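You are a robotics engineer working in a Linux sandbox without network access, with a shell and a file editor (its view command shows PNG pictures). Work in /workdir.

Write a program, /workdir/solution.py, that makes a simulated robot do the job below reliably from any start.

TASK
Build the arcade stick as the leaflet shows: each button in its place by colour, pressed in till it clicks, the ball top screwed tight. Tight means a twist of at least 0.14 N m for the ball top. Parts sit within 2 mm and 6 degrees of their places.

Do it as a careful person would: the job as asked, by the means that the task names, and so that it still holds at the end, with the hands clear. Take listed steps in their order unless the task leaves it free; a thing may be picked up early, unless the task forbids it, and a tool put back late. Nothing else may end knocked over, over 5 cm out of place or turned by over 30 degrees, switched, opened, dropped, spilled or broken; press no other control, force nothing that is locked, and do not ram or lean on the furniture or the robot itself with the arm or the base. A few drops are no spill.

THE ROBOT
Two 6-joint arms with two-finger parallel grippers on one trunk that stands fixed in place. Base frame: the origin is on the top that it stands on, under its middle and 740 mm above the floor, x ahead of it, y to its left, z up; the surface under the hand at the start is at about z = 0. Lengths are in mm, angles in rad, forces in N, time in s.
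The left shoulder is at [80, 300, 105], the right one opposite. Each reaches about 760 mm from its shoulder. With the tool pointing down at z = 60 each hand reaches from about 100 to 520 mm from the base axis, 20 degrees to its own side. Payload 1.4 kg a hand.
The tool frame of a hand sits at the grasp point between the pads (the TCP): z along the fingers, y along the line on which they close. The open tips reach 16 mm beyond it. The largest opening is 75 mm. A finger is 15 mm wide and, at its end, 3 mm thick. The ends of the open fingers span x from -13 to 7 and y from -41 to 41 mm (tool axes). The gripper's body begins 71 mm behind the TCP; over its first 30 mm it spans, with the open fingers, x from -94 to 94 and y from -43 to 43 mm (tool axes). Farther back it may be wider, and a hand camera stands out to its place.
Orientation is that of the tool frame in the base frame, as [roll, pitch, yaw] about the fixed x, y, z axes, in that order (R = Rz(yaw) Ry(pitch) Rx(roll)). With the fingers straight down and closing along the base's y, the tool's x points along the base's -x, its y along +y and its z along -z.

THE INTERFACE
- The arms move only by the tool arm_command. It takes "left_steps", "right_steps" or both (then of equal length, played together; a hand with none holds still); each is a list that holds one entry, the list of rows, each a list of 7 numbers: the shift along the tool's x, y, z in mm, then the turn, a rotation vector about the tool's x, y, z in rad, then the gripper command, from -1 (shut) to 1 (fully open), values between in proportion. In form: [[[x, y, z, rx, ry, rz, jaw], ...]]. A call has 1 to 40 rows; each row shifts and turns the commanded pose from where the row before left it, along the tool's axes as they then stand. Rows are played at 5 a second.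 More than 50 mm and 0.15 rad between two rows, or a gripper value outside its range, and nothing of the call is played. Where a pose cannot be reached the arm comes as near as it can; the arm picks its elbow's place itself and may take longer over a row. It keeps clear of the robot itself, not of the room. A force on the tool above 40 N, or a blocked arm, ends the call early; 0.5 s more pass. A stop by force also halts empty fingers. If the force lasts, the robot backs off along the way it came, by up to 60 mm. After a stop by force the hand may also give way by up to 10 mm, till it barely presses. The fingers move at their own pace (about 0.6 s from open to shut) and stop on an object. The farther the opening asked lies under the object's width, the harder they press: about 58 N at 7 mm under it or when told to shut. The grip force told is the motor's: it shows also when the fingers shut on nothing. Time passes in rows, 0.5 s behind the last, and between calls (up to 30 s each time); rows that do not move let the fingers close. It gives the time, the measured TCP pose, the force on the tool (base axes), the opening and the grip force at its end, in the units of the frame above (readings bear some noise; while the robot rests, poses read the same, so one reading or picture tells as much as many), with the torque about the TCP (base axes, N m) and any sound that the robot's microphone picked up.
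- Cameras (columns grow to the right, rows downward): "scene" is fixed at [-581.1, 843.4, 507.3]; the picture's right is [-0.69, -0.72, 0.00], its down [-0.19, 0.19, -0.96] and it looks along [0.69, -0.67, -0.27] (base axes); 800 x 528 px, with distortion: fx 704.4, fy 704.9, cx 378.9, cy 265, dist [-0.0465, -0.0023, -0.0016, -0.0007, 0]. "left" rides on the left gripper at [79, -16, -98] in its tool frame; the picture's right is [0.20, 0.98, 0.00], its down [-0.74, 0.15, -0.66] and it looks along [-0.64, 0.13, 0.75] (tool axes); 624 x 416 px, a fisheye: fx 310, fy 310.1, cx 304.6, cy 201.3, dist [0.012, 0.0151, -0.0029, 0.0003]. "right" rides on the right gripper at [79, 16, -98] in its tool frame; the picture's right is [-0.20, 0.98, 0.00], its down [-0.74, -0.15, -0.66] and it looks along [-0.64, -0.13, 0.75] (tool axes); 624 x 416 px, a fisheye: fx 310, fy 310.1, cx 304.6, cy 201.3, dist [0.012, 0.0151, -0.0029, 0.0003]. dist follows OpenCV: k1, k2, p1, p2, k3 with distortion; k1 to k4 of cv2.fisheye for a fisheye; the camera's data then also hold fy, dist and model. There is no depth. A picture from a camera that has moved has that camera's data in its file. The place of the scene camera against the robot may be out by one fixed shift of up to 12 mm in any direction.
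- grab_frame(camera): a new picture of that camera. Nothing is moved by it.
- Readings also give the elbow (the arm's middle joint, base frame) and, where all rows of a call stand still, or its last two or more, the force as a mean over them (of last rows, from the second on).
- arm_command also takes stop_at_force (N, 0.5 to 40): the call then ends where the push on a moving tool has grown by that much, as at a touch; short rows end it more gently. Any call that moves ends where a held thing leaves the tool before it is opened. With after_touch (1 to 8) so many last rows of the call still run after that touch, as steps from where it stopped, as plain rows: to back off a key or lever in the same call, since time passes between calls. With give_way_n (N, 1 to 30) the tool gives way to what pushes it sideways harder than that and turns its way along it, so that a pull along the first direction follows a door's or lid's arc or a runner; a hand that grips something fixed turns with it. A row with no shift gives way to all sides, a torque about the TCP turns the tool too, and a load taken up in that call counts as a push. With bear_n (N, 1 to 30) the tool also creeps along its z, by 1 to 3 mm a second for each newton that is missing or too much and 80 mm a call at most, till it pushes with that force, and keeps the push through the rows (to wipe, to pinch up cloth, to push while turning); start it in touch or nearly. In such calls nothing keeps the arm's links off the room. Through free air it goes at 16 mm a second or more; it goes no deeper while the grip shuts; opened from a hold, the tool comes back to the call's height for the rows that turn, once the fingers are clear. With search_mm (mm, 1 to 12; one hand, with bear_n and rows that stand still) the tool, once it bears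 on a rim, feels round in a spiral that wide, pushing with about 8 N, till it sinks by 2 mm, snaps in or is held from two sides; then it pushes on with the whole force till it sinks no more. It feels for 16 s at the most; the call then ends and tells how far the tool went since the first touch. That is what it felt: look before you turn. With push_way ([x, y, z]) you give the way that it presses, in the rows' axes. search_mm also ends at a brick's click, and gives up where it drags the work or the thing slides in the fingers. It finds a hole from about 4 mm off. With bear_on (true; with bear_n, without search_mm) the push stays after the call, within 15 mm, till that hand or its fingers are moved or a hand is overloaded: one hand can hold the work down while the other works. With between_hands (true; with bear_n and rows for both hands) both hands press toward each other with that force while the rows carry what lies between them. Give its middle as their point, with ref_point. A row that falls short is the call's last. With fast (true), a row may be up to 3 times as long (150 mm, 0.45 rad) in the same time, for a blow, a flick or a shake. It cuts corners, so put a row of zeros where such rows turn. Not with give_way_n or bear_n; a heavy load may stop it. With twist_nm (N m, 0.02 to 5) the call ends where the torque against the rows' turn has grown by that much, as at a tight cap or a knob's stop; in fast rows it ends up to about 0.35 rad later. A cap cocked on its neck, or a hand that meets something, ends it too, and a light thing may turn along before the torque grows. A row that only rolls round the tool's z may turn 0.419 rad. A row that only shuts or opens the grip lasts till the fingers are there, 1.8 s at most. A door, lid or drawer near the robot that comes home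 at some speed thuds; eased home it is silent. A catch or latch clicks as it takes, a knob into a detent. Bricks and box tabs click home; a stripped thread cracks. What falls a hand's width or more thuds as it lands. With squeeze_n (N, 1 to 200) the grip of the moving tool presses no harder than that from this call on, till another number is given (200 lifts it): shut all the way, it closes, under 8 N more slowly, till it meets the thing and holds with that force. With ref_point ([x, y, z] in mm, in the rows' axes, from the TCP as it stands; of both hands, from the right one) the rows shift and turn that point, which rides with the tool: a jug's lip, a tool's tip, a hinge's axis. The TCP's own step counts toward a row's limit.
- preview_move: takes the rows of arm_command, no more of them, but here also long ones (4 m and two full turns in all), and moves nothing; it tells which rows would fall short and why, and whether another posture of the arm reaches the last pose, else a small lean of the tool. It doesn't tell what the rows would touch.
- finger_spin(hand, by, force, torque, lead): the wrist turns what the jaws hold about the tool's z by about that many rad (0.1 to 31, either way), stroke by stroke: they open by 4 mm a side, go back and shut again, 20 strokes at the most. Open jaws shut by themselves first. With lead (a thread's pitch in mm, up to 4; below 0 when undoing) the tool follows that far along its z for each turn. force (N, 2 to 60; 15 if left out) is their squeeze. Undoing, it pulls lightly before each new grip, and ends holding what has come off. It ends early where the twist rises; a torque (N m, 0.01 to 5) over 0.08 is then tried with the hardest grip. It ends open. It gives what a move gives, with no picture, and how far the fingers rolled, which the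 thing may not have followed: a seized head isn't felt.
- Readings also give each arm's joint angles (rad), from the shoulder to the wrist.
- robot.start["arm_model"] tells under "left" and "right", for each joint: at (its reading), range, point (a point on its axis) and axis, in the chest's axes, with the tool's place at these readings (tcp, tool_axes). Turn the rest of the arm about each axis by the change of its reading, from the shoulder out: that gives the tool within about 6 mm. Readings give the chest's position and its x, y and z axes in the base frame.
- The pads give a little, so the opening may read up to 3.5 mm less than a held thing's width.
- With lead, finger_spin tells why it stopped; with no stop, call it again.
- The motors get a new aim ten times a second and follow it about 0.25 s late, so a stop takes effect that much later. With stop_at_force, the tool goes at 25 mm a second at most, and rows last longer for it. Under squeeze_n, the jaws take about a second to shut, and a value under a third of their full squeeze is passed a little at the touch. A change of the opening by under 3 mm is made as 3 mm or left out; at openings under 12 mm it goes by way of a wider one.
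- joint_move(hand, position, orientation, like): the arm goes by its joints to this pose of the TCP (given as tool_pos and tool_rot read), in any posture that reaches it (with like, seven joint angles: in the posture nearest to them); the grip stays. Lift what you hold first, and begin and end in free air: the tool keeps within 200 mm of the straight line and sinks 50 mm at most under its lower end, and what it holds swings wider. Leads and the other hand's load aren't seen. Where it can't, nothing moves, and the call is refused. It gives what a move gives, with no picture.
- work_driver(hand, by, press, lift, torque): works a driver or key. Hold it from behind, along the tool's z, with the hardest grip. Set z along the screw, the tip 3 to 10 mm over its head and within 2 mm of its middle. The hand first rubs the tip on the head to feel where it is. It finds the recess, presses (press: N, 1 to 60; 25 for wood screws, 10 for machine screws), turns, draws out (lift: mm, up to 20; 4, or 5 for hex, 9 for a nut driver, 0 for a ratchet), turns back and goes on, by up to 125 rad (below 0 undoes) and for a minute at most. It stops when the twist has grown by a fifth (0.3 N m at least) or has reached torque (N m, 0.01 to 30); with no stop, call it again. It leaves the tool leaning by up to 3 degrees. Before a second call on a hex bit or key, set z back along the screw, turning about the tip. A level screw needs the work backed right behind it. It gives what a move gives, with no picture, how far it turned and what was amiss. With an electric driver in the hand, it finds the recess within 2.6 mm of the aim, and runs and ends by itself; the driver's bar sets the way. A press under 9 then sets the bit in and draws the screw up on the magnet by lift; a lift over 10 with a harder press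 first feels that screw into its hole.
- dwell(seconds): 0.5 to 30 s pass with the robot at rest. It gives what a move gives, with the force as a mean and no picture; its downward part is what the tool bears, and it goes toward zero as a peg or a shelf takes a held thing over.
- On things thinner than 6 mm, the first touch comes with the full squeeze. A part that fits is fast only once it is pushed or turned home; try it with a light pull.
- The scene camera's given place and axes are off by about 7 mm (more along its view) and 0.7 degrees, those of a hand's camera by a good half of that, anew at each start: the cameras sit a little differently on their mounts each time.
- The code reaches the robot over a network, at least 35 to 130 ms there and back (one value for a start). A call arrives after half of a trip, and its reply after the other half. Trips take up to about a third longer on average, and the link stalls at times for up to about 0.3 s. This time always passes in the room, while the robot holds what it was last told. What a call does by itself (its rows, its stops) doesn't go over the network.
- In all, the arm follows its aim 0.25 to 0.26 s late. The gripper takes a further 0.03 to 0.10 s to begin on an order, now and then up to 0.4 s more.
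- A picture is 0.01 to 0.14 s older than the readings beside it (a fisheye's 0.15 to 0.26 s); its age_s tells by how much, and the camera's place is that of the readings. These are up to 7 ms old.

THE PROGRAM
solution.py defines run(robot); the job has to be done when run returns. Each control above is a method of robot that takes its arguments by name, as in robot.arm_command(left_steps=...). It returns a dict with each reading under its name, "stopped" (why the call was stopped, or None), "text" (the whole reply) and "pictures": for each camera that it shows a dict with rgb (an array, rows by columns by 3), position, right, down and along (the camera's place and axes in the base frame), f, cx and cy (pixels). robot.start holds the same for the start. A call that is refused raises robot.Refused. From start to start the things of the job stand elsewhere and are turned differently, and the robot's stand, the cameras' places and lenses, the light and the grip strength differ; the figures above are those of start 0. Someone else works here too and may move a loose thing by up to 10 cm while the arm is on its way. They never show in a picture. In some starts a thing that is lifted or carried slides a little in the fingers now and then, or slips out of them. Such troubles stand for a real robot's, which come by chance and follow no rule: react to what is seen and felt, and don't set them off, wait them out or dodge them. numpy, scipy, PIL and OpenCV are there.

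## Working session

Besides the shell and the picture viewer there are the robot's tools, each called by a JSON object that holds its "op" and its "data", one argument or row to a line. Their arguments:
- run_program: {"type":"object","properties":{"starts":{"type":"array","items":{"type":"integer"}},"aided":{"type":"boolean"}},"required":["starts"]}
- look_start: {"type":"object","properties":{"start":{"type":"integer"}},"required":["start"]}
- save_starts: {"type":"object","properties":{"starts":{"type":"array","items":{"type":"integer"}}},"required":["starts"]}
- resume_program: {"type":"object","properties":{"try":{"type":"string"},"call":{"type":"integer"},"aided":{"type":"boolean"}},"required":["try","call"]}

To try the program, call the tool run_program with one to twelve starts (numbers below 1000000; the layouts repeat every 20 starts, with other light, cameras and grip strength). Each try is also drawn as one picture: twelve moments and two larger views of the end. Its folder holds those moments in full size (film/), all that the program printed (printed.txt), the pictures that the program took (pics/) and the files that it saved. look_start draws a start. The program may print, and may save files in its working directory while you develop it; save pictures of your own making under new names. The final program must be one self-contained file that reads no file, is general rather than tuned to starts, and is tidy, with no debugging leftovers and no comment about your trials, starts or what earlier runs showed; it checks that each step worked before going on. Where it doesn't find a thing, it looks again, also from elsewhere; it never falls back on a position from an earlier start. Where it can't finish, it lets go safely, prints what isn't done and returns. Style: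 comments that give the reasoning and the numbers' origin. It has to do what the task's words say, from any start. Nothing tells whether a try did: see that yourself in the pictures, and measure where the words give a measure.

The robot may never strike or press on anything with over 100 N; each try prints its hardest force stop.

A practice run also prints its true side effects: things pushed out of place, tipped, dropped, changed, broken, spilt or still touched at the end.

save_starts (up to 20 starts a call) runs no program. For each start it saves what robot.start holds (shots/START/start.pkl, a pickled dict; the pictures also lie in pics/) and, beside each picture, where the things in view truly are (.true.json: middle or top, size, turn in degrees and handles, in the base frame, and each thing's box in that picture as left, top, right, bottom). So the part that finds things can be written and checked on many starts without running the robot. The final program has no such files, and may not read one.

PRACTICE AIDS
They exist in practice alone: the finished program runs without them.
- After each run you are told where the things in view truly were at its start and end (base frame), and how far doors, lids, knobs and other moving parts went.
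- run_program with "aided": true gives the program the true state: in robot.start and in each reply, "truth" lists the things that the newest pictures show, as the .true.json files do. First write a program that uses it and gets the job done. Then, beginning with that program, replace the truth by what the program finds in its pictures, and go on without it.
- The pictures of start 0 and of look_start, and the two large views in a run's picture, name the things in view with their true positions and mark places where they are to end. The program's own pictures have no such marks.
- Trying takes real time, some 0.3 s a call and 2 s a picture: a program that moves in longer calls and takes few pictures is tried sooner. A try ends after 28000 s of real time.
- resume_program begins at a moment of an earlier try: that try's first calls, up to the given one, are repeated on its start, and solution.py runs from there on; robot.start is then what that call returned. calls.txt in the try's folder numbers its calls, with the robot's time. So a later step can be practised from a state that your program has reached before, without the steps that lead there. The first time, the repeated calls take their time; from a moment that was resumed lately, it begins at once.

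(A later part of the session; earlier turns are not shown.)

```bash
cd /workdir; cat src/10_geometry.py src/20_view.py src/30_arm.py
```

```text
from collections import namedtuple
from contextlib import suppress

import cv2
import numpy as np
from scipy.spatial.transform import Rotation

# --------------------------------------------------------------------------------------------------
# Geometry. Poses are 4 x 4 matrices, lengths are mm and angles rad.
# --------------------------------------------------------------------------------------------------
X, Y, UP = np.eye(3)
DOWNWARD = np.diag([-1.0, 1.0, -1.0])  # the tool's axes with the fingers straight down
inv, norm = np.linalg.inv, np.linalg.norm


def unit(v):
    return v / np.maximum(norm(v, axis=-1, keepdims=True), 1e-9)


def rot(vector):
    return cv2.Rodrigues(np.asarray(vector, float))[0]


def frame(rotation=np.eye(3), place=(0, 0, 0)):
    pose = np.eye(4)
    pose[:3, :3], pose[:3, 3] = rotation, place
    return pose


def apply(pose, points):
    return np.asarray(points, float) @ pose[:3, :3].T + pose[:3, 3]


def shifted(pose, shift):
    return frame(pose[:3, :3], pose[:3, 3] + shift)


def twist(step):
    """The pose that a shift and a rotation vector stand for."""
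    return frame(rot(step[3:6]), step[:3])


def step_between(a, b):
    """The shift and rotation vector, in a's axes, that lead from pose a to pose b."""
    step = inv(a) @ b
    return np.r_[step[:3, 3], Rotation.from_matrix(step[:3, :3]).as_rotvec()]


def angle_between(a, b):
    return np.arctan2(norm(np.cross(a, b)), np.dot(a, b))


def tilt_to(axis):
    """The least rotation that takes UP to the axis."""
    return rot(unit(np.cross(UP, axis) + 1e-8 * X) * angle_between(UP, axis))


def level(heading):
    heading = np.asarray(heading, float)
    return np.stack([np.cos(heading), np.sin(heading), 0 * heading], -1)


def circle(count):
    return level(np.arange(count) * 2 * np.pi / count)
# --------------------------------------------------------------------------------------------------
# Pictures, and the fit of known edges to them
# --------------------------------------------------------------------------------------------------
GAMMA = 2.2


class View:
    """A hand camera's fisheye picture. `pose` is the camera's pose in the base frame."""

    def __init__(self, picture, opening, cast=1.0):
        self.light = cv2.GaussianBlur((np.asarray(picture["rgb"], np.float32) / 255) ** GAMMA, (0, 0), 0.7)
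        self.focal = np.array([picture["f"], picture.get("fy", picture["f"])], float)
        self.centre = np.array([picture["cx"], picture["cy"]], float)
        self.bending = np.r_[np.asarray(picture["dist"], float)[3::-1], 1.0]
        self.size = np.array(self.light.shape[1::-1])
        self.opening = opening
        self.pose = self.tool = np.eye(4)
        self.balance(cast)

    def balance(self, cast):
        """Work out the colours, with the camera's colour cast taken out of them."""
        self.rgb = 255 * self.light ** (1 / GAMMA) / np.float32(cast)
        hue, saturation, value = cv2.split(cv2.cvtColor(self.rgb, cv2.COLOR_RGB2HSV))
        # Saturation is damped in the dark, where it is mostly grain. Brightness is told against that of
        # the picture's coloured parts, the table and the mat, so that the exposure drops out.
        saturation *= value / np.maximum(value, 80)
        self.tones = hue, saturation, value / np.median(np.r_[self.rgb[..., 1][saturation > 0.25], 100])
        return self

    def place(self, tool, mount):
        self.tool, self.pose = tool, tool @ mount
        return self

    def lens(self, points):
        """Pixels of points given in the camera's axes."""
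        off = np.maximum(np.hypot(points[..., 0], points[..., 1]), 1e-9)
        angle = np.arctan2(off, points[..., 2])
        bent = angle * np.polyval(self.bending, np.minimum(angle, 1.5) ** 2)
        return points[..., :2] * (bent / off)[..., None] * self.focal + self.centre

    def project(self, points):
        return self.lens(apply(inv(self.pose), points))

    def rays(self, pixels):
        flat = (np.asarray(pixels, float) - self.centre) / self.focal
        angle = bent = norm(flat, axis=-1, keepdims=True)
        for _ in range(5):
            angle = bent / np.polyval(self.bending, angle ** 2)
        return np.concatenate([unit(flat) * np.sin(angle), np.cos(angle)], -1) @ self.pose[:3, :3].T

    def on_level(self, pixels, height):
        """Where the pixels' rays meet a level plane; very far away for rays that do not fall."""
        rays = self.rays(pixels)
        return self.pose[:3, 3] + rays * (height - self.pose[2, 3]) / np.minimum(rays[..., 2:], -1e-3)

    def inside(self, pixels, border=3):
        return np.all((pixels >= border) & (pixels < self.size - 1 - border), -1)


def sample(image, pixels):
    pixels = np.asarray(pixels, np.float32)
    return cv2.remap(image, pixels[..., 0], pixels[..., 1], cv2.INTER_CUBIC, borderMode=cv2.BORDER_REPLICATE)


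def brighter(before, after):
    return after.max(-1) - before.max(-1)


def whiter(before, after):
    return after.min(-1) - before.min(-1)


def differing(before, after):
    return norm(after - before, axis=-1)


def find_edges(view, pixels, normals, reach, contrast):
    """How far along each normal the best edge lies (px), and its contrast; nearer edges are preferred."""
    offsets, rows = np.arange(-reach - 2.5, reach + 2.51, 0.5), np.arange(len(pixels))
    light = np.maximum(sample(view.light, pixels[:, None] + offsets[None, :, None] * normals[:, None]), 0)
    colours, steps, offsets = 255 * light ** (1 / GAMMA), light[:, 4:] - light[:, :-4], offsets[2:-2]
    strength = contrast(colours[:, :-4], colours[:, 4:])
    rough = 3 + np.argmax((strength * (1 - 0.5 * (offsets / reach) ** 2))[:, 3:-3], 1)
    # The lens blurs light, not grey levels, in which bright things look half a pixel too large.
    rise = np.sum(steps * steps[rows, rough][:, None], -1)
    best = rough - 2 + np.argmax(rise[rows[:, None], rough[:, None] + np.arange(-2, 3)], 1)
    low, peak, high = (rise[rows, best + k] for k in (-1, 0, 1))
    vertex = np.clip(0.5 * (low - high) / np.minimum(low - 2 * peak + high, -1e-12), -1, 1)
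    return offsets[best] + 0.5 * vertex, strength[rows, rough]


class Fit:
    """Fits the pose of a rigid thing, in the camera's axes, to the edges of one picture.

    edges(pose) gives, in the thing's own axes, the points of its visible edges, their tangents and
    the side that they face, and the contrast function that is high across them. `spread` tells how far
    (mm and rad, along the guess's axes) the pose may lie from the guess; `reaches` are the search
    lengths (px) of the rounds.
    """
    LEAST_CONTRAST = 10  # grey levels over two pixels, about three times the cameras' grain
    EDGE_ERROR = 0.8     # px; more than one edge's scatter, since neighbouring edges err together

    def __init__(self, view, edges, guess, spread, reaches, start=None):
        self.pose = guess if start is None else start
        self.found, self.share = 0, 0.0
        prior = np.diag(np.asarray(spread, float) ** -2)
        self.knowledge = np.zeros((6, 6))
        for reach in reaches:
            points, tangents, facing, contrast = edges(self.pose)
            if len(points) < 8:
                self.found, self.share = 0, 0.0
                return
            pixels = view.lens(apply(self.pose, points))
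            normals = unit(view.lens(apply(self.pose, points + 0.05 * tangents)) - pixels)[:, ::-1] * [-1, 1]
            outward = view.lens(apply(self.pose, points + 0.05 * facing)) - pixels
            normals *= np.sign(np.sum(normals * outward, 1))[:, None]
            offsets, strength = find_edges(view, pixels, normals, reach, contrast)
            seen = pixels + offsets[:, None] * normals
            usable = (strength > self.LEAST_CONTRAST) & view.inside(pixels)

            def misses(pose):
                return np.sum((view.lens(apply(pose, points)) - seen) * normals, 1)

            for _ in range(3):
                miss = misses(self.pose)
                slope = np.stack([misses(self.pose @ twist(d)) - miss for d in 1e-4 * np.eye(6)], 1) / 1e-4
                weight = usable / (1 + (miss / (0.3 * reach)) ** 2) ** 2 / self.EDGE_ERROR ** 2
                self.knowledge = slope.T @ (slope * weight[:, None])
                pull = slope.T @ (weight * miss) + prior @ step_between(guess, self.pose)
                self.pose = self.pose @ twist(-np.linalg.solve(self.knowledge + prior, pull))
            self.found = int(np.sum(usable & (np.abs(misses(self.pose)) < 1)))
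            self.share = self.found / max(np.sum(view.inside(pixels)), 1)
# --------------------------------------------------------------------------------------------------
# The arm
# --------------------------------------------------------------------------------------------------
# Link sizes, reduced from robot.start["arm_model"]: a turning base, three pitch joints in one plane,
# a sideways wrist joint, and the roll, whose axis passes 44 mm in front of the TCP.
SHOULDER_OUT, UPPER_ARM, FOREARM, FOREARM_CRANK, WRIST_DROP = 20.0, 264.0, 252.2, 0.2402, 74.0
WRIST_TO_TCP = np.array([44.0, 0.0, 166.3])
FULL_OPENING = 75.0

# Corners of one finger in tool axes (y from its pad), triangulated from the hand cameras: the outer
# side from root to tip, the two ends of the tip, and the root of the sloping front edge.
FINGER = np.array([[5.5, 27.1, -58.6], [5.4, 7.6, -11.7], [5.1, 2.7, 16.3], [5.1, -0.5, 14.5],
                   [-10.1, -0.3, 11.6], [-67.0, 3.4, -52.6]])


class Trouble(Exception):
    """A step did not work; the text says what was seen or felt."""


class Misfit(Trouble):
    """A part did not go into its place."""


class Arm:
    """One arm. Its motors' angles are read; its links lie off them by offsets and sag that are fitted here."""

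    def __init__(self, robot, name):
        self.robot, self.name, self.reply = robot, name, robot.start
        self.side = 1 if name == "left" else -1
        model = robot.start["arm_model"][name]
        self.base = np.array(model["point"][0]) * [1, 1, 0] + [0, 0, robot.start["chest position"][2]]
        limits = np.array(model["range"], float)[[0, 1, 3, 4, 5, 6]]
        limits[0] = np.sort(-self.side * limits[0])
        limits[2, 0] = FOREARM_CRANK + 0.35  # the elbow keeps off its stretched posture
        limits[4] -= np.pi / 2
        self.limits = limits
        picture = robot.start["pictures"][name]
        axes = Rotation.from_matrix(np.transpose([picture[k] for k in ("right", "down", "along")])).as_matrix()
        self.given_mount = inv(self.read_tool()) @ frame(axes, picture["position"])
        self.mount, self.mount_match = self.given_mount, 0.0  # the camera in tool axes, and how well that fits
        self.errors = np.zeros(18)  # joint offsets, sag per N m, and the shift and tilt of the arm's foot
        self.cast = np.ones(3)      # how much too strong the camera shows red, green and blue
        self.aim = self.read()      # where the motors are taken to be
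        self.lead = np.zeros(6)     # how far their command runs ahead of that, to make up for friction
        self.jaw = FULL_OPENING
        self.snaps = 0              # how many have been heard during this arm's moves

    # ---- kinematics

    def chain(self, q):
        """The tool's pose, and each joint's axis and a point on it."""
        out, across = level(q[0]), level(q[0] + np.pi / 2)
        points = [self.base, self.base + SHOULDER_OUT * out]
        for length, lean in ((UPPER_ARM, q[1]), (FOREARM, q[1] + q[2] - FOREARM_CRANK), (WRIST_DROP, sum(q[1:4]))):
            points.append(points[-1] + length * (np.sin(lean) * out + np.cos(lean) * UP))
        wrist = rot(q[0] * UP) @ rot((sum(q[1:4]) - np.pi) * Y) @ rot(q[4] * X)
        tool = wrist @ rot(q[5] * UP) @ DOWNWARD
        axes = [UP, across, across, across, wrist[:, 0], wrist[:, 2]]
        return frame(tool, points[-1] + tool @ WRIST_TO_TCP), np.array(axes), np.array(points + points[-1:])

    def solve(self, tools):
        """The joint angles for tool poses, elbow up; the elbow is stretched for those too far away."""
        axes = tools[..., :3, :3]
        x, y, z = np.moveaxis(tools[..., :3, 3] - axes @ WRIST_TO_TCP - self.base, -1, 0)
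        turn = np.arctan2(y, x)
        m = np.stack([level(turn), level(turn + np.pi / 2), 0 * level(turn) + UP], -2) @ axes @ DOWNWARD
        pitch = np.arctan2(m[..., 0, 2], m[..., 2, 2])
        out, up = np.hypot(x, y) - SHOULDER_OUT + WRIST_DROP * np.sin(pitch), z + WRIST_DROP * np.cos(pitch)
        cosine = (out ** 2 + up ** 2 - UPPER_ARM ** 2 - FOREARM ** 2) / (2 * UPPER_ARM * FOREARM)
        bend = np.arccos(np.clip(cosine, -1, 1))
        shoulder = np.arctan2(out, up) - np.arctan2(FOREARM * np.sin(bend), UPPER_ARM + FOREARM * np.cos(bend))
        elbow = bend + FOREARM_CRANK
        return np.stack([turn, shoulder, elbow, np.pi + pitch - shoulder - elbow,
                         -np.arcsin(np.clip(m[..., 1, 2], -1, 1)), np.arctan2(m[..., 1, 0], m[..., 1, 1])], -1)

    def weight_torques(self, q):
        """N m that the arm's own weight puts on the joints. Rough masses do: the sag is fitted."""
        tool, axes, points = self.chain(q)
        centres = np.array([(points[1] + points[2]) / 2, (points[2] + points[3]) / 2, points[4],
                            apply(tool, [-44, 0, -130]), apply(tool, [-35, 0, -80])])
        weights = np.array([14.5, 9.5, 4.5, 4.0, 7.0]) * (np.arange(5) >= np.arange(6)[:, None] - 1)
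        levers = weights @ centres - weights.sum(1)[:, None] * points
        return (axes[:, 1] * levers[:, 0] - axes[:, 0] * levers[:, 1]) / 1000

    def stand(self, errors):
        """The move that takes the whole arm from where it should stand to where it does."""
        return frame(place=self.base) @ twist(errors[12:]) @ frame(place=-self.base)

    def true_tool(self, motors, errors=None):
        errors = self.errors if errors is None else errors
        links = motors + errors[:6] + errors[6:12] * self.weight_torques(motors)
        return self.stand(errors) @ self.chain(links)[0]

    def motors_for(self, tool):
        links = self.solve(inv(self.stand(self.errors)) @ tool)
        motors = links - self.errors[:6]
        return motors - self.errors[6:12] * self.weight_torques(motors)

    def slack(self, motors):
        """How far the nearest joint is from its limit."""
        return np.minimum(motors - self.limits[:, 0], self.limits[:, 1] - motors).min(-1)

    def room(self, tools):
        """The slack at many tool poses at once, the sag left out."""
        return self.slack(self.solve(inv(self.stand(self.errors)) @ tools) - self.errors[:6])

    # ---- readings

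    def reading(self, key):
        return np.array(self.reply[f"{self.name}_{key}"], float)

    def read_tool(self):
        return frame(Rotation.from_euler("xyz", self.reading("tool_rot")).as_matrix(), self.reading("tool_pos"))

    def read(self):
        return self.solve(self.read_tool())

    @property
    def tool(self):
        return self.true_tool(self.aim)

    @property
    def opening(self):
        return float(self.reading("gripper_width"))

    @property
    def push(self):
        """The upward force on the tool, give or take 2 N of the joints' friction."""
        return self.reading("wrist_force")[2]

    def look(self):
        picture = self.robot.grab_frame(camera=self.name)["pictures"][self.name]
        return View(picture, self.opening, self.cast).place(self.true_tool(self.read()), self.mount)

    def find_mount(self, view):
        """The camera sits some mm off its given place; the outline of the open fingers tells where."""
        points, tangents, facing = [], [], []
        for sign in (1, -1):
            corners = (FINGER + view.opening / 2 * Y) * [1, sign, 1]
            sides = [sign * Y, sign * Y, UP, -sign * Y, -sign * Y]
            for a, b, count, side in zip(corners, corners[1:], (12, 10, 2, 4, 14), sides):
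                for share in np.linspace(0.12, 0.88, count) if count > 2 else (0.4, 0.6):
                    points.append(a + share * (b - a))
                    tangents.append(unit(b - a))
                    facing.append(side)
        edges = np.array(points), np.array(tangents), np.array(facing), brighter
        guess = inv(self.given_mount)
        for shift in 7 * DIRECTIONS[::15]:  # from a single start, the fit may catch on lines behind the fingers
            fit = Fit(view, lambda pose: edges, guess, [8] * 3 + [0.01] * 3, (14, 10, 6, 4, 2, 2), shifted(guess, shift))
            if fit.share > self.mount_match:
                self.mount, self.mount_match = inv(fit.pose), fit.share

    # ---- motion

    def send(self, path, **options):
        """Play one row for each set of motor angles; returns why that ended early, or None."""
        commands = [self.aim + self.lead, *np.clip(np.array(path) + self.lead, *self.limits.T)]
        poses = [self.chain(q)[0] for q in commands]
        jaw = 2 * self.jaw / FULL_OPENING - 1
        rows = [[*map(float, step_between(a, b)), jaw] for a, b in zip(poses, poses[1:])]
        self.reply = self.robot.arm_command(**{f"{self.name}_steps": [rows]}, **options)
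        self.snaps += "snap" in self.reply["text"] or "click" in self.reply["text"]
        reason = self.reply["stopped"] or ("out of reach" if "out of reach" in self.reply["text"] else None)
        self.aim, self.lead = (self.read(), np.zeros(6)) if reason else (commands[-1] - self.lead, self.lead)
        return reason

    def play(self, path, **options):
        """Follow a path of any length. An arm that is stopped on it backs off along the way it came."""
        trail = np.array([self.aim, *path])
        for first in range(0, len(path), 40):
            reason = self.send(path[first:first + 40], **options)
            if reason:
                if "left the tool" in reason:  # the jaws would go on to shut on whatever is near
                    self.jaw = 50
                    self.send([self.aim])
                reached = np.argmin(norm(trail[:first + 41] - self.aim, axis=1))
                self.send(self.spaced(trail[max(reached - 2, 0):max(reached, 1)][::-1]))
                raise Trouble(f"the {self.name} arm stopped: {reason}")

    def spaced(self, postures, pace=36.0):
        """Rows through the postures, straight in joint space, with at most `pace` mm of travel in each."""
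        path, last = [], self.aim
        for q in postures:
            if self.slack(q) < -0.05:
                raise Trouble(f"a pose is out of the {self.name} arm's reach")
            poses = [self.chain(last + share * (q - last))[0] for share in np.linspace(0, 1, 5)]
            steps = np.array([step_between(a, b) for a, b in zip(poses, poses[1:])])
            # A turn counts as its arc at 330 mm, the ratio of a row's limits (50 mm, 0.15 rad).
            length = 4 * max(norm(steps[:, :3], axis=1).max(), 330 * norm(steps[:, 3:], axis=1).max())
            count = int(length / pace) + 1
            path += [last + (q - last) * (k + 1) / count for k in range(count)]
            last = q
        return path

    def slide(self, tool, pace=10.0, sway=0.0):
        """Go straight to a tool pose at `pace` mm a row, swaying on the way by up to `sway` mm.

        The sway runs mostly along the pads, the way in which the hand's camera judges places worst.
        """
        start = self.tool
        step = step_between(start, tool)
        count = int(max(norm(step[:3]), 330 * norm(step[3:])) / pace) + 1
        shortfall = self.aim - self.motors_for(start)
        oval = sway * np.c_[np.cross(start[:3, 1], UP), 0.35 * start[:3, 1], UP]
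        path = [self.motors_for(shifted(start @ twist(share * step), np.sin(np.pi * share) * oval @ level(0.75 * k)))
                + shortfall for k, share in enumerate(np.linspace(0, 1, count + 1)[1:])]
        if min(map(self.slack, path)) < -0.03:
            raise Trouble(f"a line leaves the {self.name} arm's reach")
        self.play(path + path[-1:])  # a row more, since pictures are a fifth of a second old

    def settle(self, tool, route=()):
        """Come down on a pose with every joint turning the way it turns in a further descent.

        Friction and play leave each joint up to 0.01 rad behind its command. Ending every approach
        alike makes that lag repeat, so what one picture shows can be corrected by the next approach.
        """
        goal = self.motors_for(tool)
        back = goal - self.motors_for(shifted(tool, -8 * UP))
        back[[0, 4, 5]] = 0.014, -0.024, 0.024
        back[1:4] = np.sign(back[1:4]) * np.maximum(np.abs(back[1:4]), [0.012, 0.016, 0.022])
        away = np.clip(goal + back, *self.limits.T)
        self.play(self.spaced([*route, away]) + [goal + (away - goal) * share for share in (1, 0.6, 0.3, 0.12, 0, 0)])
        self.take_reading()

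    def take_reading(self):
        self.aim, self.lead = self.read(), self.aim + self.lead - self.read()
        if np.abs(self.lead).max() > 0.035:  # more than friction explains: the robot has set the command anew
            self.lead = np.zeros(6)

    def set_jaw(self, opening, squeeze=200):
        self.jaw = float(np.clip(opening, 0, FULL_OPENING))
        self.play([self.aim], squeeze_n=squeeze)
```

```bash
cd /workdir; cat src/40_case.py src/50_shapes.py
```

```text
# --------------------------------------------------------------------------------------------------
# The case. Its printed panel is the target by which the arms are calibrated and steered.
# --------------------------------------------------------------------------------------------------
# Case axes: origin in the middle of the panel's face, x away from the player, y to the player's left.
# All sizes were measured on rectified pictures of the kit.
PANEL_HEIGHT = 56.0
PANEL_HALF = np.array([95.0, 145.0])
HOLES = np.array([[66, 22, 0], [66, -16, 0],                                     # small ones
                  [4, 4, 0], [17, -33, 0], [17, -70, 0], [10, -107, 0],          # far row from the left
                  [-37, 4, 0], [-24, -33, 0], [-24, -70, 0], [-31, -107, 0]], float)  # near row
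HOLE_RADII = np.array([12.0] * 2 + [15.0] * 8)
RING_WIDTH = 3.2  # the white ring printed round each hole
SHAFT = np.array([-4.0, 88.0, 0.0])
SHAFT_RING = (25.0, 27.3)
WHITE_STRIPE = np.array([[-75.3, 140, 0], [-75.3, 61.5, 0], [-84.7, 26.7, 0], [-84.7, -125, 0]], float)
STRIPE_WIDTH = 3.2
PRINT_COLOUR = np.array([0.975, 0.995, 1.03])  # the print's white is a little bluish
PLAN_CELL = 2.5  # mm a pixel in plan views, which cover all that the arms reach
PLAN = np.stack(np.meshgrid(np.arange(0, 720, PLAN_CELL), np.arange(-680, 680, PLAN_CELL), 0, indexing="ij"), -1)[:, :, 0]


def panel_print():
    """Points, tangents and bright sides of the white print's edges, and the hole that each one rims."""
    points, facing, rim_of = [], [], []
    rings = [(hole, r, r + RING_WIDTH, 28) for hole, r in zip(HOLES, HOLE_RADII)] + [(SHAFT, *SHAFT_RING, 48)]
    for k, (centre, inner, outer, count) in enumerate(rings):
        points += [centre + inner * circle(count), centre + outer * circle(count)]
        facing += [circle(count), -circle(count)]
        rim_of += [k] * count + [-1] * count
    for a, b in zip(WHITE_STRIPE, WHITE_STRIPE[1:]):
        middle = np.linspace(a, b, int(norm(b - a) / 5))[1:-1]
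        for side in np.cross(unit(b - a), UP) * [[1], [-1]]:
            points.append(middle - side * STRIPE_WIDTH / 2)
            facing.append(np.tile(side, (len(middle), 1)))
            rim_of += [-1] * len(middle)
    return np.vstack(points), np.vstack(facing), np.array(rim_of)


def panel_outline():
    """Points along the panel's four sides, short of the rounded corners, and their outward directions."""
    points, facing = [], []
    for out in np.round(circle(4)):
        along = np.cross(UP, out)
        half = np.abs(along[:2]) @ PANEL_HALF - 12
        for offset in np.arange(-half, half, 6.0):
            points.append(out * np.r_[PANEL_HALF, 0] + offset * along)
            facing.append(out)
    return np.array(points), np.array(facing)


def ring_patterns():
    """The rings as thin bright ridges in a plan view, at every five degrees of the case's turn."""
    span = np.arange(-140, 140.1, PLAN_CELL)
    patch = np.stack(np.meshgrid(span, span, indexing="ij"), -1)
    for turn in np.radians(np.arange(-180, 180, 5)):
        pattern = np.zeros(patch.shape[:2], np.float32)
        for centre, radius in zip([*HOLES, SHAFT], [*(HOLE_RADII + RING_WIDTH / 2), np.mean(SHAFT_RING)]):
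            off = (norm(patch - (rot(turn * UP) @ centre)[:2], axis=-1) - radius) / 3.5
            pattern += (1 - off ** 2) * np.exp(-off ** 2 / 2)
        yield turn, pattern


PRINT, OUTLINE, RING_PATTERNS = panel_print(), panel_outline(), list(ring_patterns())


def finger_mask(view, grow=3, sides=(1, -1)):
    """The pixels that the hand's own fingers and body cover."""
    mask = np.zeros(view.rgb.shape[:2], np.uint8)
    for sign in sides:
        corners = apply(view.tool, (np.vstack([FINGER, [5.5, 3.4, -58.6]]) + view.opening / 2 * Y) * [1, sign, 1])
        for face in ([0, 1, 2, 3, 6], [3, 4, 5, 6]):
            ring = np.vstack([np.linspace(corners[a], corners[b], 6) for a, b in zip(face, np.roll(face, -1))])
            cv2.fillPoly(mask, [np.round(view.project(ring)).astype(np.int32)], 1)
        roots = view.project(corners[[0, 5, 6]])
        feet = np.vstack([roots + [-25, 110], roots + [25, 110]])
        cv2.fillConvexPoly(mask, cv2.convexHull(np.vstack([roots, feet]).astype(np.int32)), 1)
    mask[int(view.project(apply(view.tool, [-67, 0, -53]))[1]):] = 1
    return cv2.dilate(mask, np.ones((2 * grow + 1,) * 2, np.uint8))


def silhouette(view, points):
    """The pixels that a convex body with these points on it covers."""
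    hull = cv2.convexHull(np.round(view.project(np.reshape(points, (-1, 3)))).astype(np.int32))
    return cv2.fillConvexPoly(np.zeros(view.rgb.shape[:2], np.uint8), hull, 1)


def covered(mask, pixels):
    cells = np.clip(np.round(pixels).astype(int), 0, np.array(mask.shape[::-1]) - 1)
    return mask[cells[..., 1], cells[..., 0]] > 0


class Case:
    def __init__(self):
        self.pose = None
        self.filled = set()  # holes that have a button in them

    def silhouette(self, view, margin=0.0, depth=0.0):
        """The pixels that the panel covers, grown by a margin and with this much of the walls under it."""
        top = OUTLINE[0] + margin * OUTLINE[1]
        return silhouette(view, apply(self.pose, [top, top - depth * UP]))

    def fit(self, view, pose, spread, reaches, hidden=None):
        """Fit the panel, taken to lie at `pose`; the result's `tool` is where the tool then truly is."""
        mask = finger_mask(view) if hidden is None else hidden
        # The arm errs mostly by a turn about its fingertips, so the fit turns about them too.
        pivot = apply(inv(pose), view.tool[:3, 3])

        def edges(placed):
            eye = inv(placed)[:3, 3] + pivot
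            points, facing, rim_of = PRINT
            keep = ~np.isin(rim_of, list(self.filled))
            for k in self.filled:  # a seated button stands 7 mm proud and hides what lies behind it
                for height in (3, 7):
                    passing = points + (eye - points) * height / eye[2]
                    keep &= norm((passing - HOLES[k])[:, :2], axis=1) > HOLE_RADII[k] + 4.5 - height * 0.8
            # Only a side that faces away from the camera shows the panel's own edge against the table.
            far = np.sum((OUTLINE[0] - eye) * OUTLINE[1], 1) > 20
            printed = np.arange(keep.sum() + far.sum()) < keep.sum()
            points = np.vstack([points[keep], OUTLINE[0][far]]) - pivot
            facing = np.vstack([facing[keep], OUTLINE[1][far]])
            pixels = view.lens(apply(placed, points))
            wide = norm(view.lens(apply(placed, points + facing)) - pixels, axis=1) > 0.55
            use = view.inside(pixels) & ~covered(mask, pixels) & (wide | ~printed)
            return (points[use], np.cross(facing[use], UP), facing[use],
                    lambda a, b: np.where(printed[use, None], whiter(a, b), brighter(a, b)))

        fit = Fit(view, edges, inv(view.pose) @ pose @ frame(place=pivot), spread, reaches)
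        fit.case = view.pose @ fit.pose @ frame(place=-pivot)
        fit.tool = pose @ inv(fit.case) @ view.tool
        return fit

    def follow(self, view, pose, tilt, hidden=None):
        """Fit the panel where it is expected, give or take some mm and this tilt; returns a good fit, or None."""
        fit = self.fit(view, pose, [6, 6, 6, tilt, tilt, 0.03], (12, 10, 8, 6, 4, 3, 2, 2), hidden)
        return fit if fit.found > 80 and fit.share > 0.55 else None

    def search(self, view):
        """Look for the pattern of rings anywhere and at any turn; returns a good fit, or None."""
        grid = PLAN[:, 80:-80] + PANEL_HEIGHT * UP
        pivot = frame(place=view.tool[:3, 3])
        for lean in (0, 0.05, -0.05, 0.1, -0.1):  # an uncalibrated camera's nod stretches the plan view
            nod = pivot @ frame(rot(lean * view.pose[:3, 0])) @ inv(pivot)
            pixels = view.project(apply(nod, grid))
            plan = sample(np.log(view.rgb.min(2) + 15), pixels)
            plan = ((plan - cv2.GaussianBlur(plan, (0, 0), 3)) * view.inside(pixels)).astype(np.float32)
            guesses = []
            for turn, pattern in RING_PATTERNS:
                _, score, _, (j, i) = cv2.minMaxLoc(cv2.matchTemplate(plan, pattern, cv2.TM_CCORR))
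                guesses.append((score, turn, *grid[i + len(pattern) // 2, j + len(pattern) // 2, :2]))
            fits = [self.fit(view, nod @ frame(rot(turn * UP), [x, y, PANEL_HEIGHT]), [15] * 3 + [0.08] * 3,
                             (10, 10, 8, 6, 4, 3, 2, 2)) for _, turn, x, y in sorted(guesses)[-3:]]
            best = max(fits, key=lambda fit: fit.found)
            if best.found > 150 and best.share > 0.7:
                return best
        return None


def colour_cast(view, case):
    """The camera's colour cast, from the white print of the case at this pose."""
    pixels = view.project(apply(case, PRINT[0] + 1.3 * PRINT[1]))
    pixels = pixels[view.inside(pixels) & ~covered(finger_mask(view), pixels)]
    white = np.median(sample(view.rgb, pixels[None])[0], 0)
    return white / white.mean() / PRINT_COLOUR


def calibrate(arms, case, sightings):
    """Fit the arms' errors and the case's place to the tool poses seen against the panel.

    Each sighting holds an arm, its motor angles, the tool's pose in case axes and that pose's covariance.
    """
    # What the errors may be: the task tells of 2 to 6 degrees, which lie mostly in the light wrist joints.
    spread = np.r_[0.012, 0.015, 0.025, 0.05, 0.05, 0.05, 1e-6, 0.001, 0.003, 0.005, 0.015, 0.005,
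                   8, 5, 3, 0.008, 0.015, 1e-6]
    prior = np.r_[np.tile(1 / spread, len(arms)), 0, 0, 0]
    heading = np.arctan2(case.pose[1, 0], case.pose[0, 0])
    values = np.r_[np.concatenate([arm.errors for arm in arms]), case.pose[:2, 3], heading]

    def case_pose(v):
        return frame(rot(v[-1] * UP), [v[-3], v[-2], PANEL_HEIGHT])

    for _ in range(4):
        normal, pull = np.diag(prior ** 2), prior ** 2 * values
        for arm, motors, seen, covariance in sightings:
            own = np.r_[18 * arms.index(arm) + np.arange(18), -3, -2, -1]

            def miss(v):
                return step_between(case_pose(v) @ seen, arm.true_tool(motors, v[:18]))

            now = miss(values[own])
            slope = np.stack([miss(values[own] + d) - now for d in 1e-5 * np.eye(21)], 1) / 1e-5
            # Play in the joints and the readings' noise add about 0.7 mm and 0.15 degrees to each sighting.
            weight = inv(covariance + np.diag(np.r_[[0.7] * 3, [0.0026] * 3] ** 2))
            normal[np.ix_(own, own)] += slope.T @ weight @ slope
            pull[own] += slope.T @ weight @ now
        values = values - np.linalg.solve(normal, pull)
    for k, arm in enumerate(arms):
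        arm.errors = values[18 * k:18 * k + 18]
    case.pose = case_pose(values)
# --------------------------------------------------------------------------------------------------
# The parts. All are turned shapes: a pose's z is the part's axis, its origin the part's middle.
# --------------------------------------------------------------------------------------------------
class Shape:
    """A solid turned from a profile of (radius, height) pairs, listed from the foot up.

    Each of `mouths` is the rim of a bore or groove: its radius, its height and the way (1 is up) it faces.
    The fingers take it `grip` mm above its middle, and their tips reach `overlap` mm beyond that.
    `window` is the radius of a bore so short that one can see through it.
    """

    def __init__(self, profile, mouths, grip, overlap, window=None):
        profile = np.array(profile, float)
        self.mouths, self.grip, self.overlap, self.window = mouths, grip, overlap, window
        self.height, self.radius = profile[-1, 1], profile[:, 0].max()
        self.radii, self.levels = profile[:, 0], profile[:, 1] - self.height / 2
        self.foot = -self.height / 2 * UP
        slopes = unit(np.diff(profile, axis=0))
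        self.normals = np.vstack([[0, -1], slopes[:, ::-1] * [1, -1], [0, 1]])  # of the faces: outward, up

    def holds(self, points, margin=0.0):
        """Which points, in the part's axes, lie inside it (grown by the margin)."""
        radii, levels = norm(points[..., :2], axis=-1), points[..., 2]
        solid = (np.abs(levels) < self.height / 2 + margin) & (radii < np.interp(levels, self.levels, self.radii) + margin)
        return solid & (radii > self.window - margin) if self.window else solid

    def rings(self, count):
        return self.radii[:, None, None] * circle(count) + self.levels[:, None, None] * UP

    def contour(self, eye, outer=False):
        """Points, tangents and outward sides of the edges seen from an eye in the part's axes."""
        out = circle(int(3.5 * self.radius) + 12)
        rings = self.rings(len(out))
        normals = self.normals[:, :1, None] * out + self.normals[:, 1:, None] * UP
        rim = (np.sum(normals[:-1] * (eye - rings), -1) > 0) != (np.sum(normals[1:] * (eye - rings), -1) > 0)
        points, facing = [rings[rim]], [(normals[:-1] + normals[1:])[rim]]
        tangents = [np.broadcast_to(np.cross(UP, out), rings.shape)[rim]]
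        for k, (outward, upward) in enumerate(self.normals[1:-1]):  # where the sight grazes a face
            grazing = (self.radii[k] - upward * (eye[2] - self.levels[k]) / max(outward, 1e-6)) / norm(eye[:2])
            for turn in np.arccos(grazing) * np.array([1, -1]) if abs(grazing) < 1 else ():
                side = level(np.arctan2(eye[1], eye[0]) + turn)
                a, b = self.radii[k:k + 2, None] * side + self.levels[k:k + 2, None] * UP
                line = np.linspace(a, b, 2 * int(norm(b - a) / 1.6 + 0.5) + 1)[1::2]
                points.append(line)
                tangents.append(np.tile(unit(b - a), (len(line), 1)))
                facing.append(np.tile(outward * side + upward * UP, (len(line), 1)))
        for radius, height, way in self.mouths:
            if self.window or (eye[2] - height + self.height / 2) * way > 0.15 * norm(eye):
                points.append(radius * out + (height - self.height / 2) * UP)
                tangents.append(np.cross(UP, out))
                facing.append(-out)
        points, tangents, facing = np.vstack(points), np.vstack(tangents), np.vstack(facing)
        sight = points[:, None] + np.arange(-35 if outer else 1, 36, 1.5)[:, None] * unit(eye - points)[:, None]
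        seen = ~self.holds(sight, -0.15).any(1)
        return points[seen], tangents[seen], facing[seen]

    def foot_depth(self, axis):
        """How far the lowest point lies below the middle, with the axis pointing this way."""
        return np.max(self.radii * norm(axis[:2]) - self.levels * axis[2])


def button_shape(size):
    """A snap-in button for a hole of this radius: lead-in, body, flange and cap, as seen in close-ups."""
    return Shape([(size - 1.85, 0), (size - 0.3, 3.8), (size - 0.3, 24.3), (size + 1.4, 24.31), (size + 1.4, 26.6),
                  (size + 0.3, 27.8), (size - 2.9, 27.81), (size - 2.9, 30.3), (size - 4.1, 31.5), (3, 32.3)],
                 [(size - 2.25, 27.85, 1)], grip=9.5, overlap=8)


def tube_shape(outer, inner, length, **hold):
    return Shape([(outer, 0), (outer, length)], [(inner, length, 1), (inner, 0, -1)], **hold)


BIG_BUTTON, SMALL_BUTTON = BUTTONS = button_shape(15.0), button_shape(12.0)
SLEEVE = tube_shape(6.25, 5.8, 25.3, grip=5, overlap=8)
WASHER = tube_shape(18.9, 7.0, 1.6, grip=0, overlap=8, window=7.0)
BALL = Shape([17.45 * np.r_[np.sin(a), 1 - np.cos(a)] for a in np.linspace(0, np.pi, 19)], [], grip=0, overlap=13)

# Directions about 12 degrees apart all over the sphere (a Fibonacci spiral), straight up first.
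RISES = np.linspace(1, -1, 300)
DIRECTIONS = level(2.39996 * np.arange(300)) * np.sqrt(1 - RISES ** 2)[:, None] + RISES[:, None] * UP
# A part at rest stands, lies or is upside down, give or take a lean on the mat's edge.
STANDING, LYING, UPSIDE_DOWN = RISES > 0.87, np.abs(RISES) < 0.25, RISES < -0.87
RESTS = {BIG_BUTTON: STANDING | LYING | UPSIDE_DOWN, SMALL_BUTTON: STANDING | LYING | UPSIDE_DOWN,
         SLEEVE: (RISES == 1) | LYING & (RISES > 0), WASHER: STANDING, BALL: RISES == 1}


# The bounds of a colour's hue (degrees), saturation and brightness.
Tone = namedtuple("Tone", "hue saturation brightness", defaults=[(0.3, 9)])
ANY_HUE, GREENS, BLUES = (0, 360), (100, 195), (190, 245)
GREY = (0, 0.15)  # a camera's colour cast stays under this saturation, and the palest green of the table over it


def tinted(view, tones):
    """The pixels that have one of these colours."""
    hue, saturation, brightness = view.tones
    return np.any([((hue - tone.hue[0]) % 360 <= tone.hue[1] - tone.hue[0])
                   & (tone.saturation[0] <= saturation) & (saturation <= tone.saturation[1])
                   & (tone.brightness[0] <= brightness) & (brightness <= tone.brightness[1])
                   for tone in tones], 0).astype(np.uint8)


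class Kind:
    """A kind of part: its shape and its colours."""

    def __init__(self, name, shape, *tones):
        self.name, self.shape, self.tones = name, shape, tones
        self.coloured, self.black = tones[0].saturation != GREY, tones[0].brightness[0] == 0
        self.squeeze = 20 if shape in (SLEEVE, WASHER) else 200  # N: these two are thin
        # Its pose when it is offered to its seat. The washer is tipped, so that one side of its hole leads.
        self.offered = frame(rot(-0.5 * Y * (shape is WASHER))) @ frame(place=-shape.foot)

    def contrast(self, inside, outside):
        """High across an edge that has this kind's colour inside and the grey panel or its print outside."""
        if self.coloured:
            way = np.cos(np.radians(np.mean(self.tones[0].hue) - np.array([0, 120, 240])))
        else:
            way = np.full(3, -1 if self.black else 1)
        return differing(inside, outside) * ((inside - outside) @ way > 0)

    def mask(self, view):
        return tinted(view, self.tones)

    def wide_mask(self, view):
        """Takes in the glossy faces that mirror a lamp and those in deep shade, which lose half their colour."""
        return tinted(view, [Tone(hue, (saturation[0] / 2, saturation[1]), (0.1, 9) if self.coloured else brightness)
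                             for hue, saturation, brightness in self.tones])


TEAL = Kind("teal button", BIG_BUTTON, Tone((168, 197), (0.45, 1)))
YELLOW = Kind("yellow button", BIG_BUTTON, Tone((38, 68), (0.45, 1)))
RED = Kind("red button", BIG_BUTTON, Tone((-20, 12), (0.45, 1)))
PURPLE = Kind("purple button", BIG_BUTTON, Tone((240, 300), (0.3, 1)))
BALL_TOP = Kind("ball top", BALL, Tone((13, 37), (0.5, 1)))
# The colourless parts mirror the blue of the mat where they stand on it.
WHITE = Kind("white button", SMALL_BUTTON, Tone(ANY_HUE, GREY, (0.7, 9)), Tone(BLUES, (0, 0.3), (0.7, 9)))
SHAFT_SLEEVE = Kind("shaft sleeve", SLEEVE, Tone(ANY_HUE, GREY, (0, 0.7)), Tone(BLUES, (0, 0.5), (0, 0.7)))
DUST_WASHER = Kind("dust washer", WASHER, Tone(ANY_HUE, GREY, (0, 1)), Tone(BLUES, (0, 0.3), (0, 1)))
KINDS = [TEAL, YELLOW, RED, PURPLE, BALL_TOP, DUST_WASHER, WHITE, SHAFT_SLEEVE]


class Sighting:
    """The pose of a part at rest on `floor` that best explains the edges round a rough place in one picture.

    With no floor given, the part is taken to be about as far off as that place.
    Each of `axes` is tried at every shift up to `play` cells across the view, and the best few are refined.
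    `colour` and `hidden` mark the pixels that have the part's colour and those where something is in front of it.
    `match` tells how much of its outline and of its colour is there: about 1.6 for the real thing.
    """

    def __init__(self, view, shape, colour, hidden, place, floor, axes, play):
        self.view, self.shape, self.hidden = view, shape, hidden
        eye, middle = view.pose[:3, 3], view.project(place)
        self.scale = view.focal[0] / norm(place - eye)  # px a mm

        def resting(pixel, height):
            return eye + norm(place - eye) * view.rays(pixel) if floor is None else view.on_level(pixel, floor + height)

        poses = [inv(view.pose) @ frame(tilt_to(axis), resting(middle, shape.foot_depth(axis))) for axis in axes]
        fits = [self.refine(pose, 0.15) for pose in self.search(poses, middle, play)]
        if axes[0][2] > 0.999:  # most parts stand square, so a lean has to explain clearly more of the edges
            fits.append(self.refine(self.search(poses[:1], middle, play)[0], 0.015))
            fits[-1].score += 0.1 * abs(fits[-1].score)
        best = max(fits, key=lambda fit: fit.score)
        pose = view.pose @ best.pose

        inside = silhouette(view, apply(pose, self.shape.rings(16)))
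        around = cv2.dilate(inside, np.ones((11, 11))) > cv2.dilate(inside, np.ones((5, 5)))
        fill, spill = (cv2.mean(colour, np.uint8(zone > hidden))[0] for zone in (inside, around))
        outline = Fit(view, lambda placed: self.edges(placed, outer=True), best.pose, [0.3] * 3 + [0.01] * 3, (2,))
        self.match = outline.share + fill - spill

        # Its size tells the distance to a quarter pixel of its radius if the whole outline is seen. The floor
        # tells it to about 1.5 mm, unless the part rests on something else.
        axis = pose[:3, 2]
        height = min(map(self.shape.foot_depth, (axis, UP if abs(axis[2]) > 0.7 else X)))
        change = resting(view.project(pose[:3, 3]), height) - pose[:3, 3]
        doubt = norm(place - eye) * 0.25 / (self.scale * self.shape.radius * max(outline.share, 0.1) ** 2)
        self.pose = shifted(pose, change * doubt ** 2 / (doubt ** 2 + 1.5 ** 2 + 0.05 * change @ change))

    def edges(self, pose, outer=False):
        points, tangents, facing = self.shape.contour(inv(pose)[:3, 3], outer)
        pixels = self.view.lens(apply(pose, points))
        use = self.view.inside(pixels) & ~covered(self.hidden, pixels)
        return points[use], tangents[use], facing[use], differing

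    def search(self, poses, middle, play):
        """The best few of the poses, each shifted to where its outline lies on the most edges."""
        view, half = self.view, play + 32
        cell = max(self.scale * self.shape.radius / 16, 1.0)
        span = np.arange(-half, half + 1) * cell
        grid = middle + np.stack(np.meshgrid(span, span), -1)
        patch = sample(cv2.GaussianBlur(view.rgb, (0, 0), 0.4 * cell), grid)
        down, right = np.gradient(patch, axis=(0, 1))
        slopes = np.array([norm(right * c + down * s, axis=-1) for c, s, _ in circle(24)[:12]])
        slopes = np.maximum(slopes - np.roll(slopes, 6, 0), 0)
        gain = slopes / (slopes + 8) - 0.3
        windows = np.lib.stride_tricks.sliding_window_view(gain, (2 * play + 1,) * 2, (1, 2))
        ranked = []
        for pose in poses:
            points, tangents, _, _ = self.edges(pose)
            pixels = view.lens(apply(pose, points))
            along = view.lens(apply(pose, points + 0.1 * tangents)) - pixels
            bins = np.round(np.arctan2(along[:, 1], along[:, 0]) * 12 / np.pi + 6).astype(int) % 12
            columns, rows = np.clip(np.round((pixels - middle) / cell).astype(int) + 32, 0, 64).T
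            scores = windows[bins, rows, columns].sum(0)
            shift = (np.array(cv2.minMaxLoc(scores)[3]) - play) * cell
            ray = view.rays(middle + shift) @ view.pose[:3, :3]
            ranked.append((scores.max(), frame(rot(np.cross(unit(pose[:3, 3]), ray))) @ pose))
        best = []
        for _, pose in sorted(ranked, key=lambda entry: -entry[0]):
            if len(best) < 4 and all(angle_between(pose[:3, 2], other[:3, 2]) > 0.3 for other in best):
                best.append(pose)
        return best

    def refine(self, pose, swing):
        fit = Fit(self.view, self.edges, pose, [4, 4, 4, swing, swing, 0.01], (5, 4, 3, 2, 2, 2))
        tilt = angle_between((self.view.pose @ fit.pose)[:3, 2], UP)
        fit.score = fit.found * (1 - 0.4 / max(fit.share, 0.01)) - 10 * np.sin(2 * tilt) ** 2  # few parts lean
        return fit


def cap_seen(view, kind, pose):
    """Whether a button's cap shows its colour and its edges where they would be at this pose."""
    top, hidden = -kind.shape.foot, finger_mask(view)

    def edges(placed):
        points, tangents, facing = kind.shape.contour(inv(placed)[:3, 3])
        use = (points[:, 2] > top[2] - 7) & ~covered(hidden, view.lens(apply(placed, points)))
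        return points[use], tangents[use], facing[use], differing

    # Through an empty hole one sees the case's dark inside at the flange's level.
    rings = top + 7 * circle(24) - [[2 * UP], [8 * UP]]
    coloured = covered(kind.wide_mask(view), view.project(apply(pose, rings)))
    fit = Fit(view, edges, inv(view.pose) @ pose, [0.5] * 3 + [0.01] * 3, (3, 2, 2))
    return coloured.mean(1).min() > 0.4 and fit.share > 0.45  # a third of the edges are found on anything


def ball_axis(view, middle, guess):
    """The ball top's axis if its bore, a spot darker than all round it, is in sight; else the guess."""
    span = np.linspace(-1.3, 1.3, 66)  # rad from the line of sight; the bore is 9 of these cells wide
    grid = np.stack(np.meshgrid(span, span), -1)
    off = norm(grid, axis=-1, keepdims=True)
    ways = np.concatenate([unit(grid) * np.sin(off), np.cos(off)], -1) @ tilt_to(view.pose[:3, 3] - middle).T
    red = cv2.GaussianBlur(sample(view.rgb[..., 0], view.project(middle + BALL.radius * ways)), (0, 0), 2) + 1
    shade = red / cv2.erode(red, cv2.circle(np.zeros((17, 17), np.uint8), (8, 8), 8, 1)) + (off[..., 0] > 1)
    return -ways.reshape(-1, 3)[shade.argmin()] if shade.min() < 0.83 else guess


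def outline_fit(view, kind, pose, spread, reaches, contrast=None, starts=()):
    """Fit a part's outer outline near a pose in tool axes, which may be off by `spread` mm along its own axes.

    The fit is also begun from each of `starts`, steps from that pose, in case the part has moved farther.
    """
    mount = inv(view.tool) @ view.pose
    # A finger hides something of what lies between the pads only from a camera that is on its outer side.
    hidden = finger_mask(view, 1, [np.sign(mount[1, 3])] if abs(mount[1, 3]) > view.opening / 2 + 5 else [])

    def edges(placed):
        points, tangents, facing = kind.shape.contour(inv(placed)[:3, 3], outer=True)
        use = ~covered(hidden, view.lens(apply(placed, points)))
        use &= np.abs(apply(mount @ placed, points)[:, 1]) < view.opening / 2  # the rest sinks into the pads
        return points[use], tangents[use], facing[use], contrast or kind.contrast

    # The washer is held at two points of its rim, and swings about the line between them.
    guess, swing = inv(mount) @ pose, (0.03, 0.3, 0.003) if kind.shape is WASHER else (0.003,) * 3
    fits = [Fit(view, edges, guess, [*spread, *swing], reaches, guess @ twist(step)) for step in (np.zeros(6), *starts)]
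    fit = max(fits, key=lambda fit: fit.share + 0.2 * (fit is fits[0]))
    fit.held = mount @ fit.pose
    return fit
```

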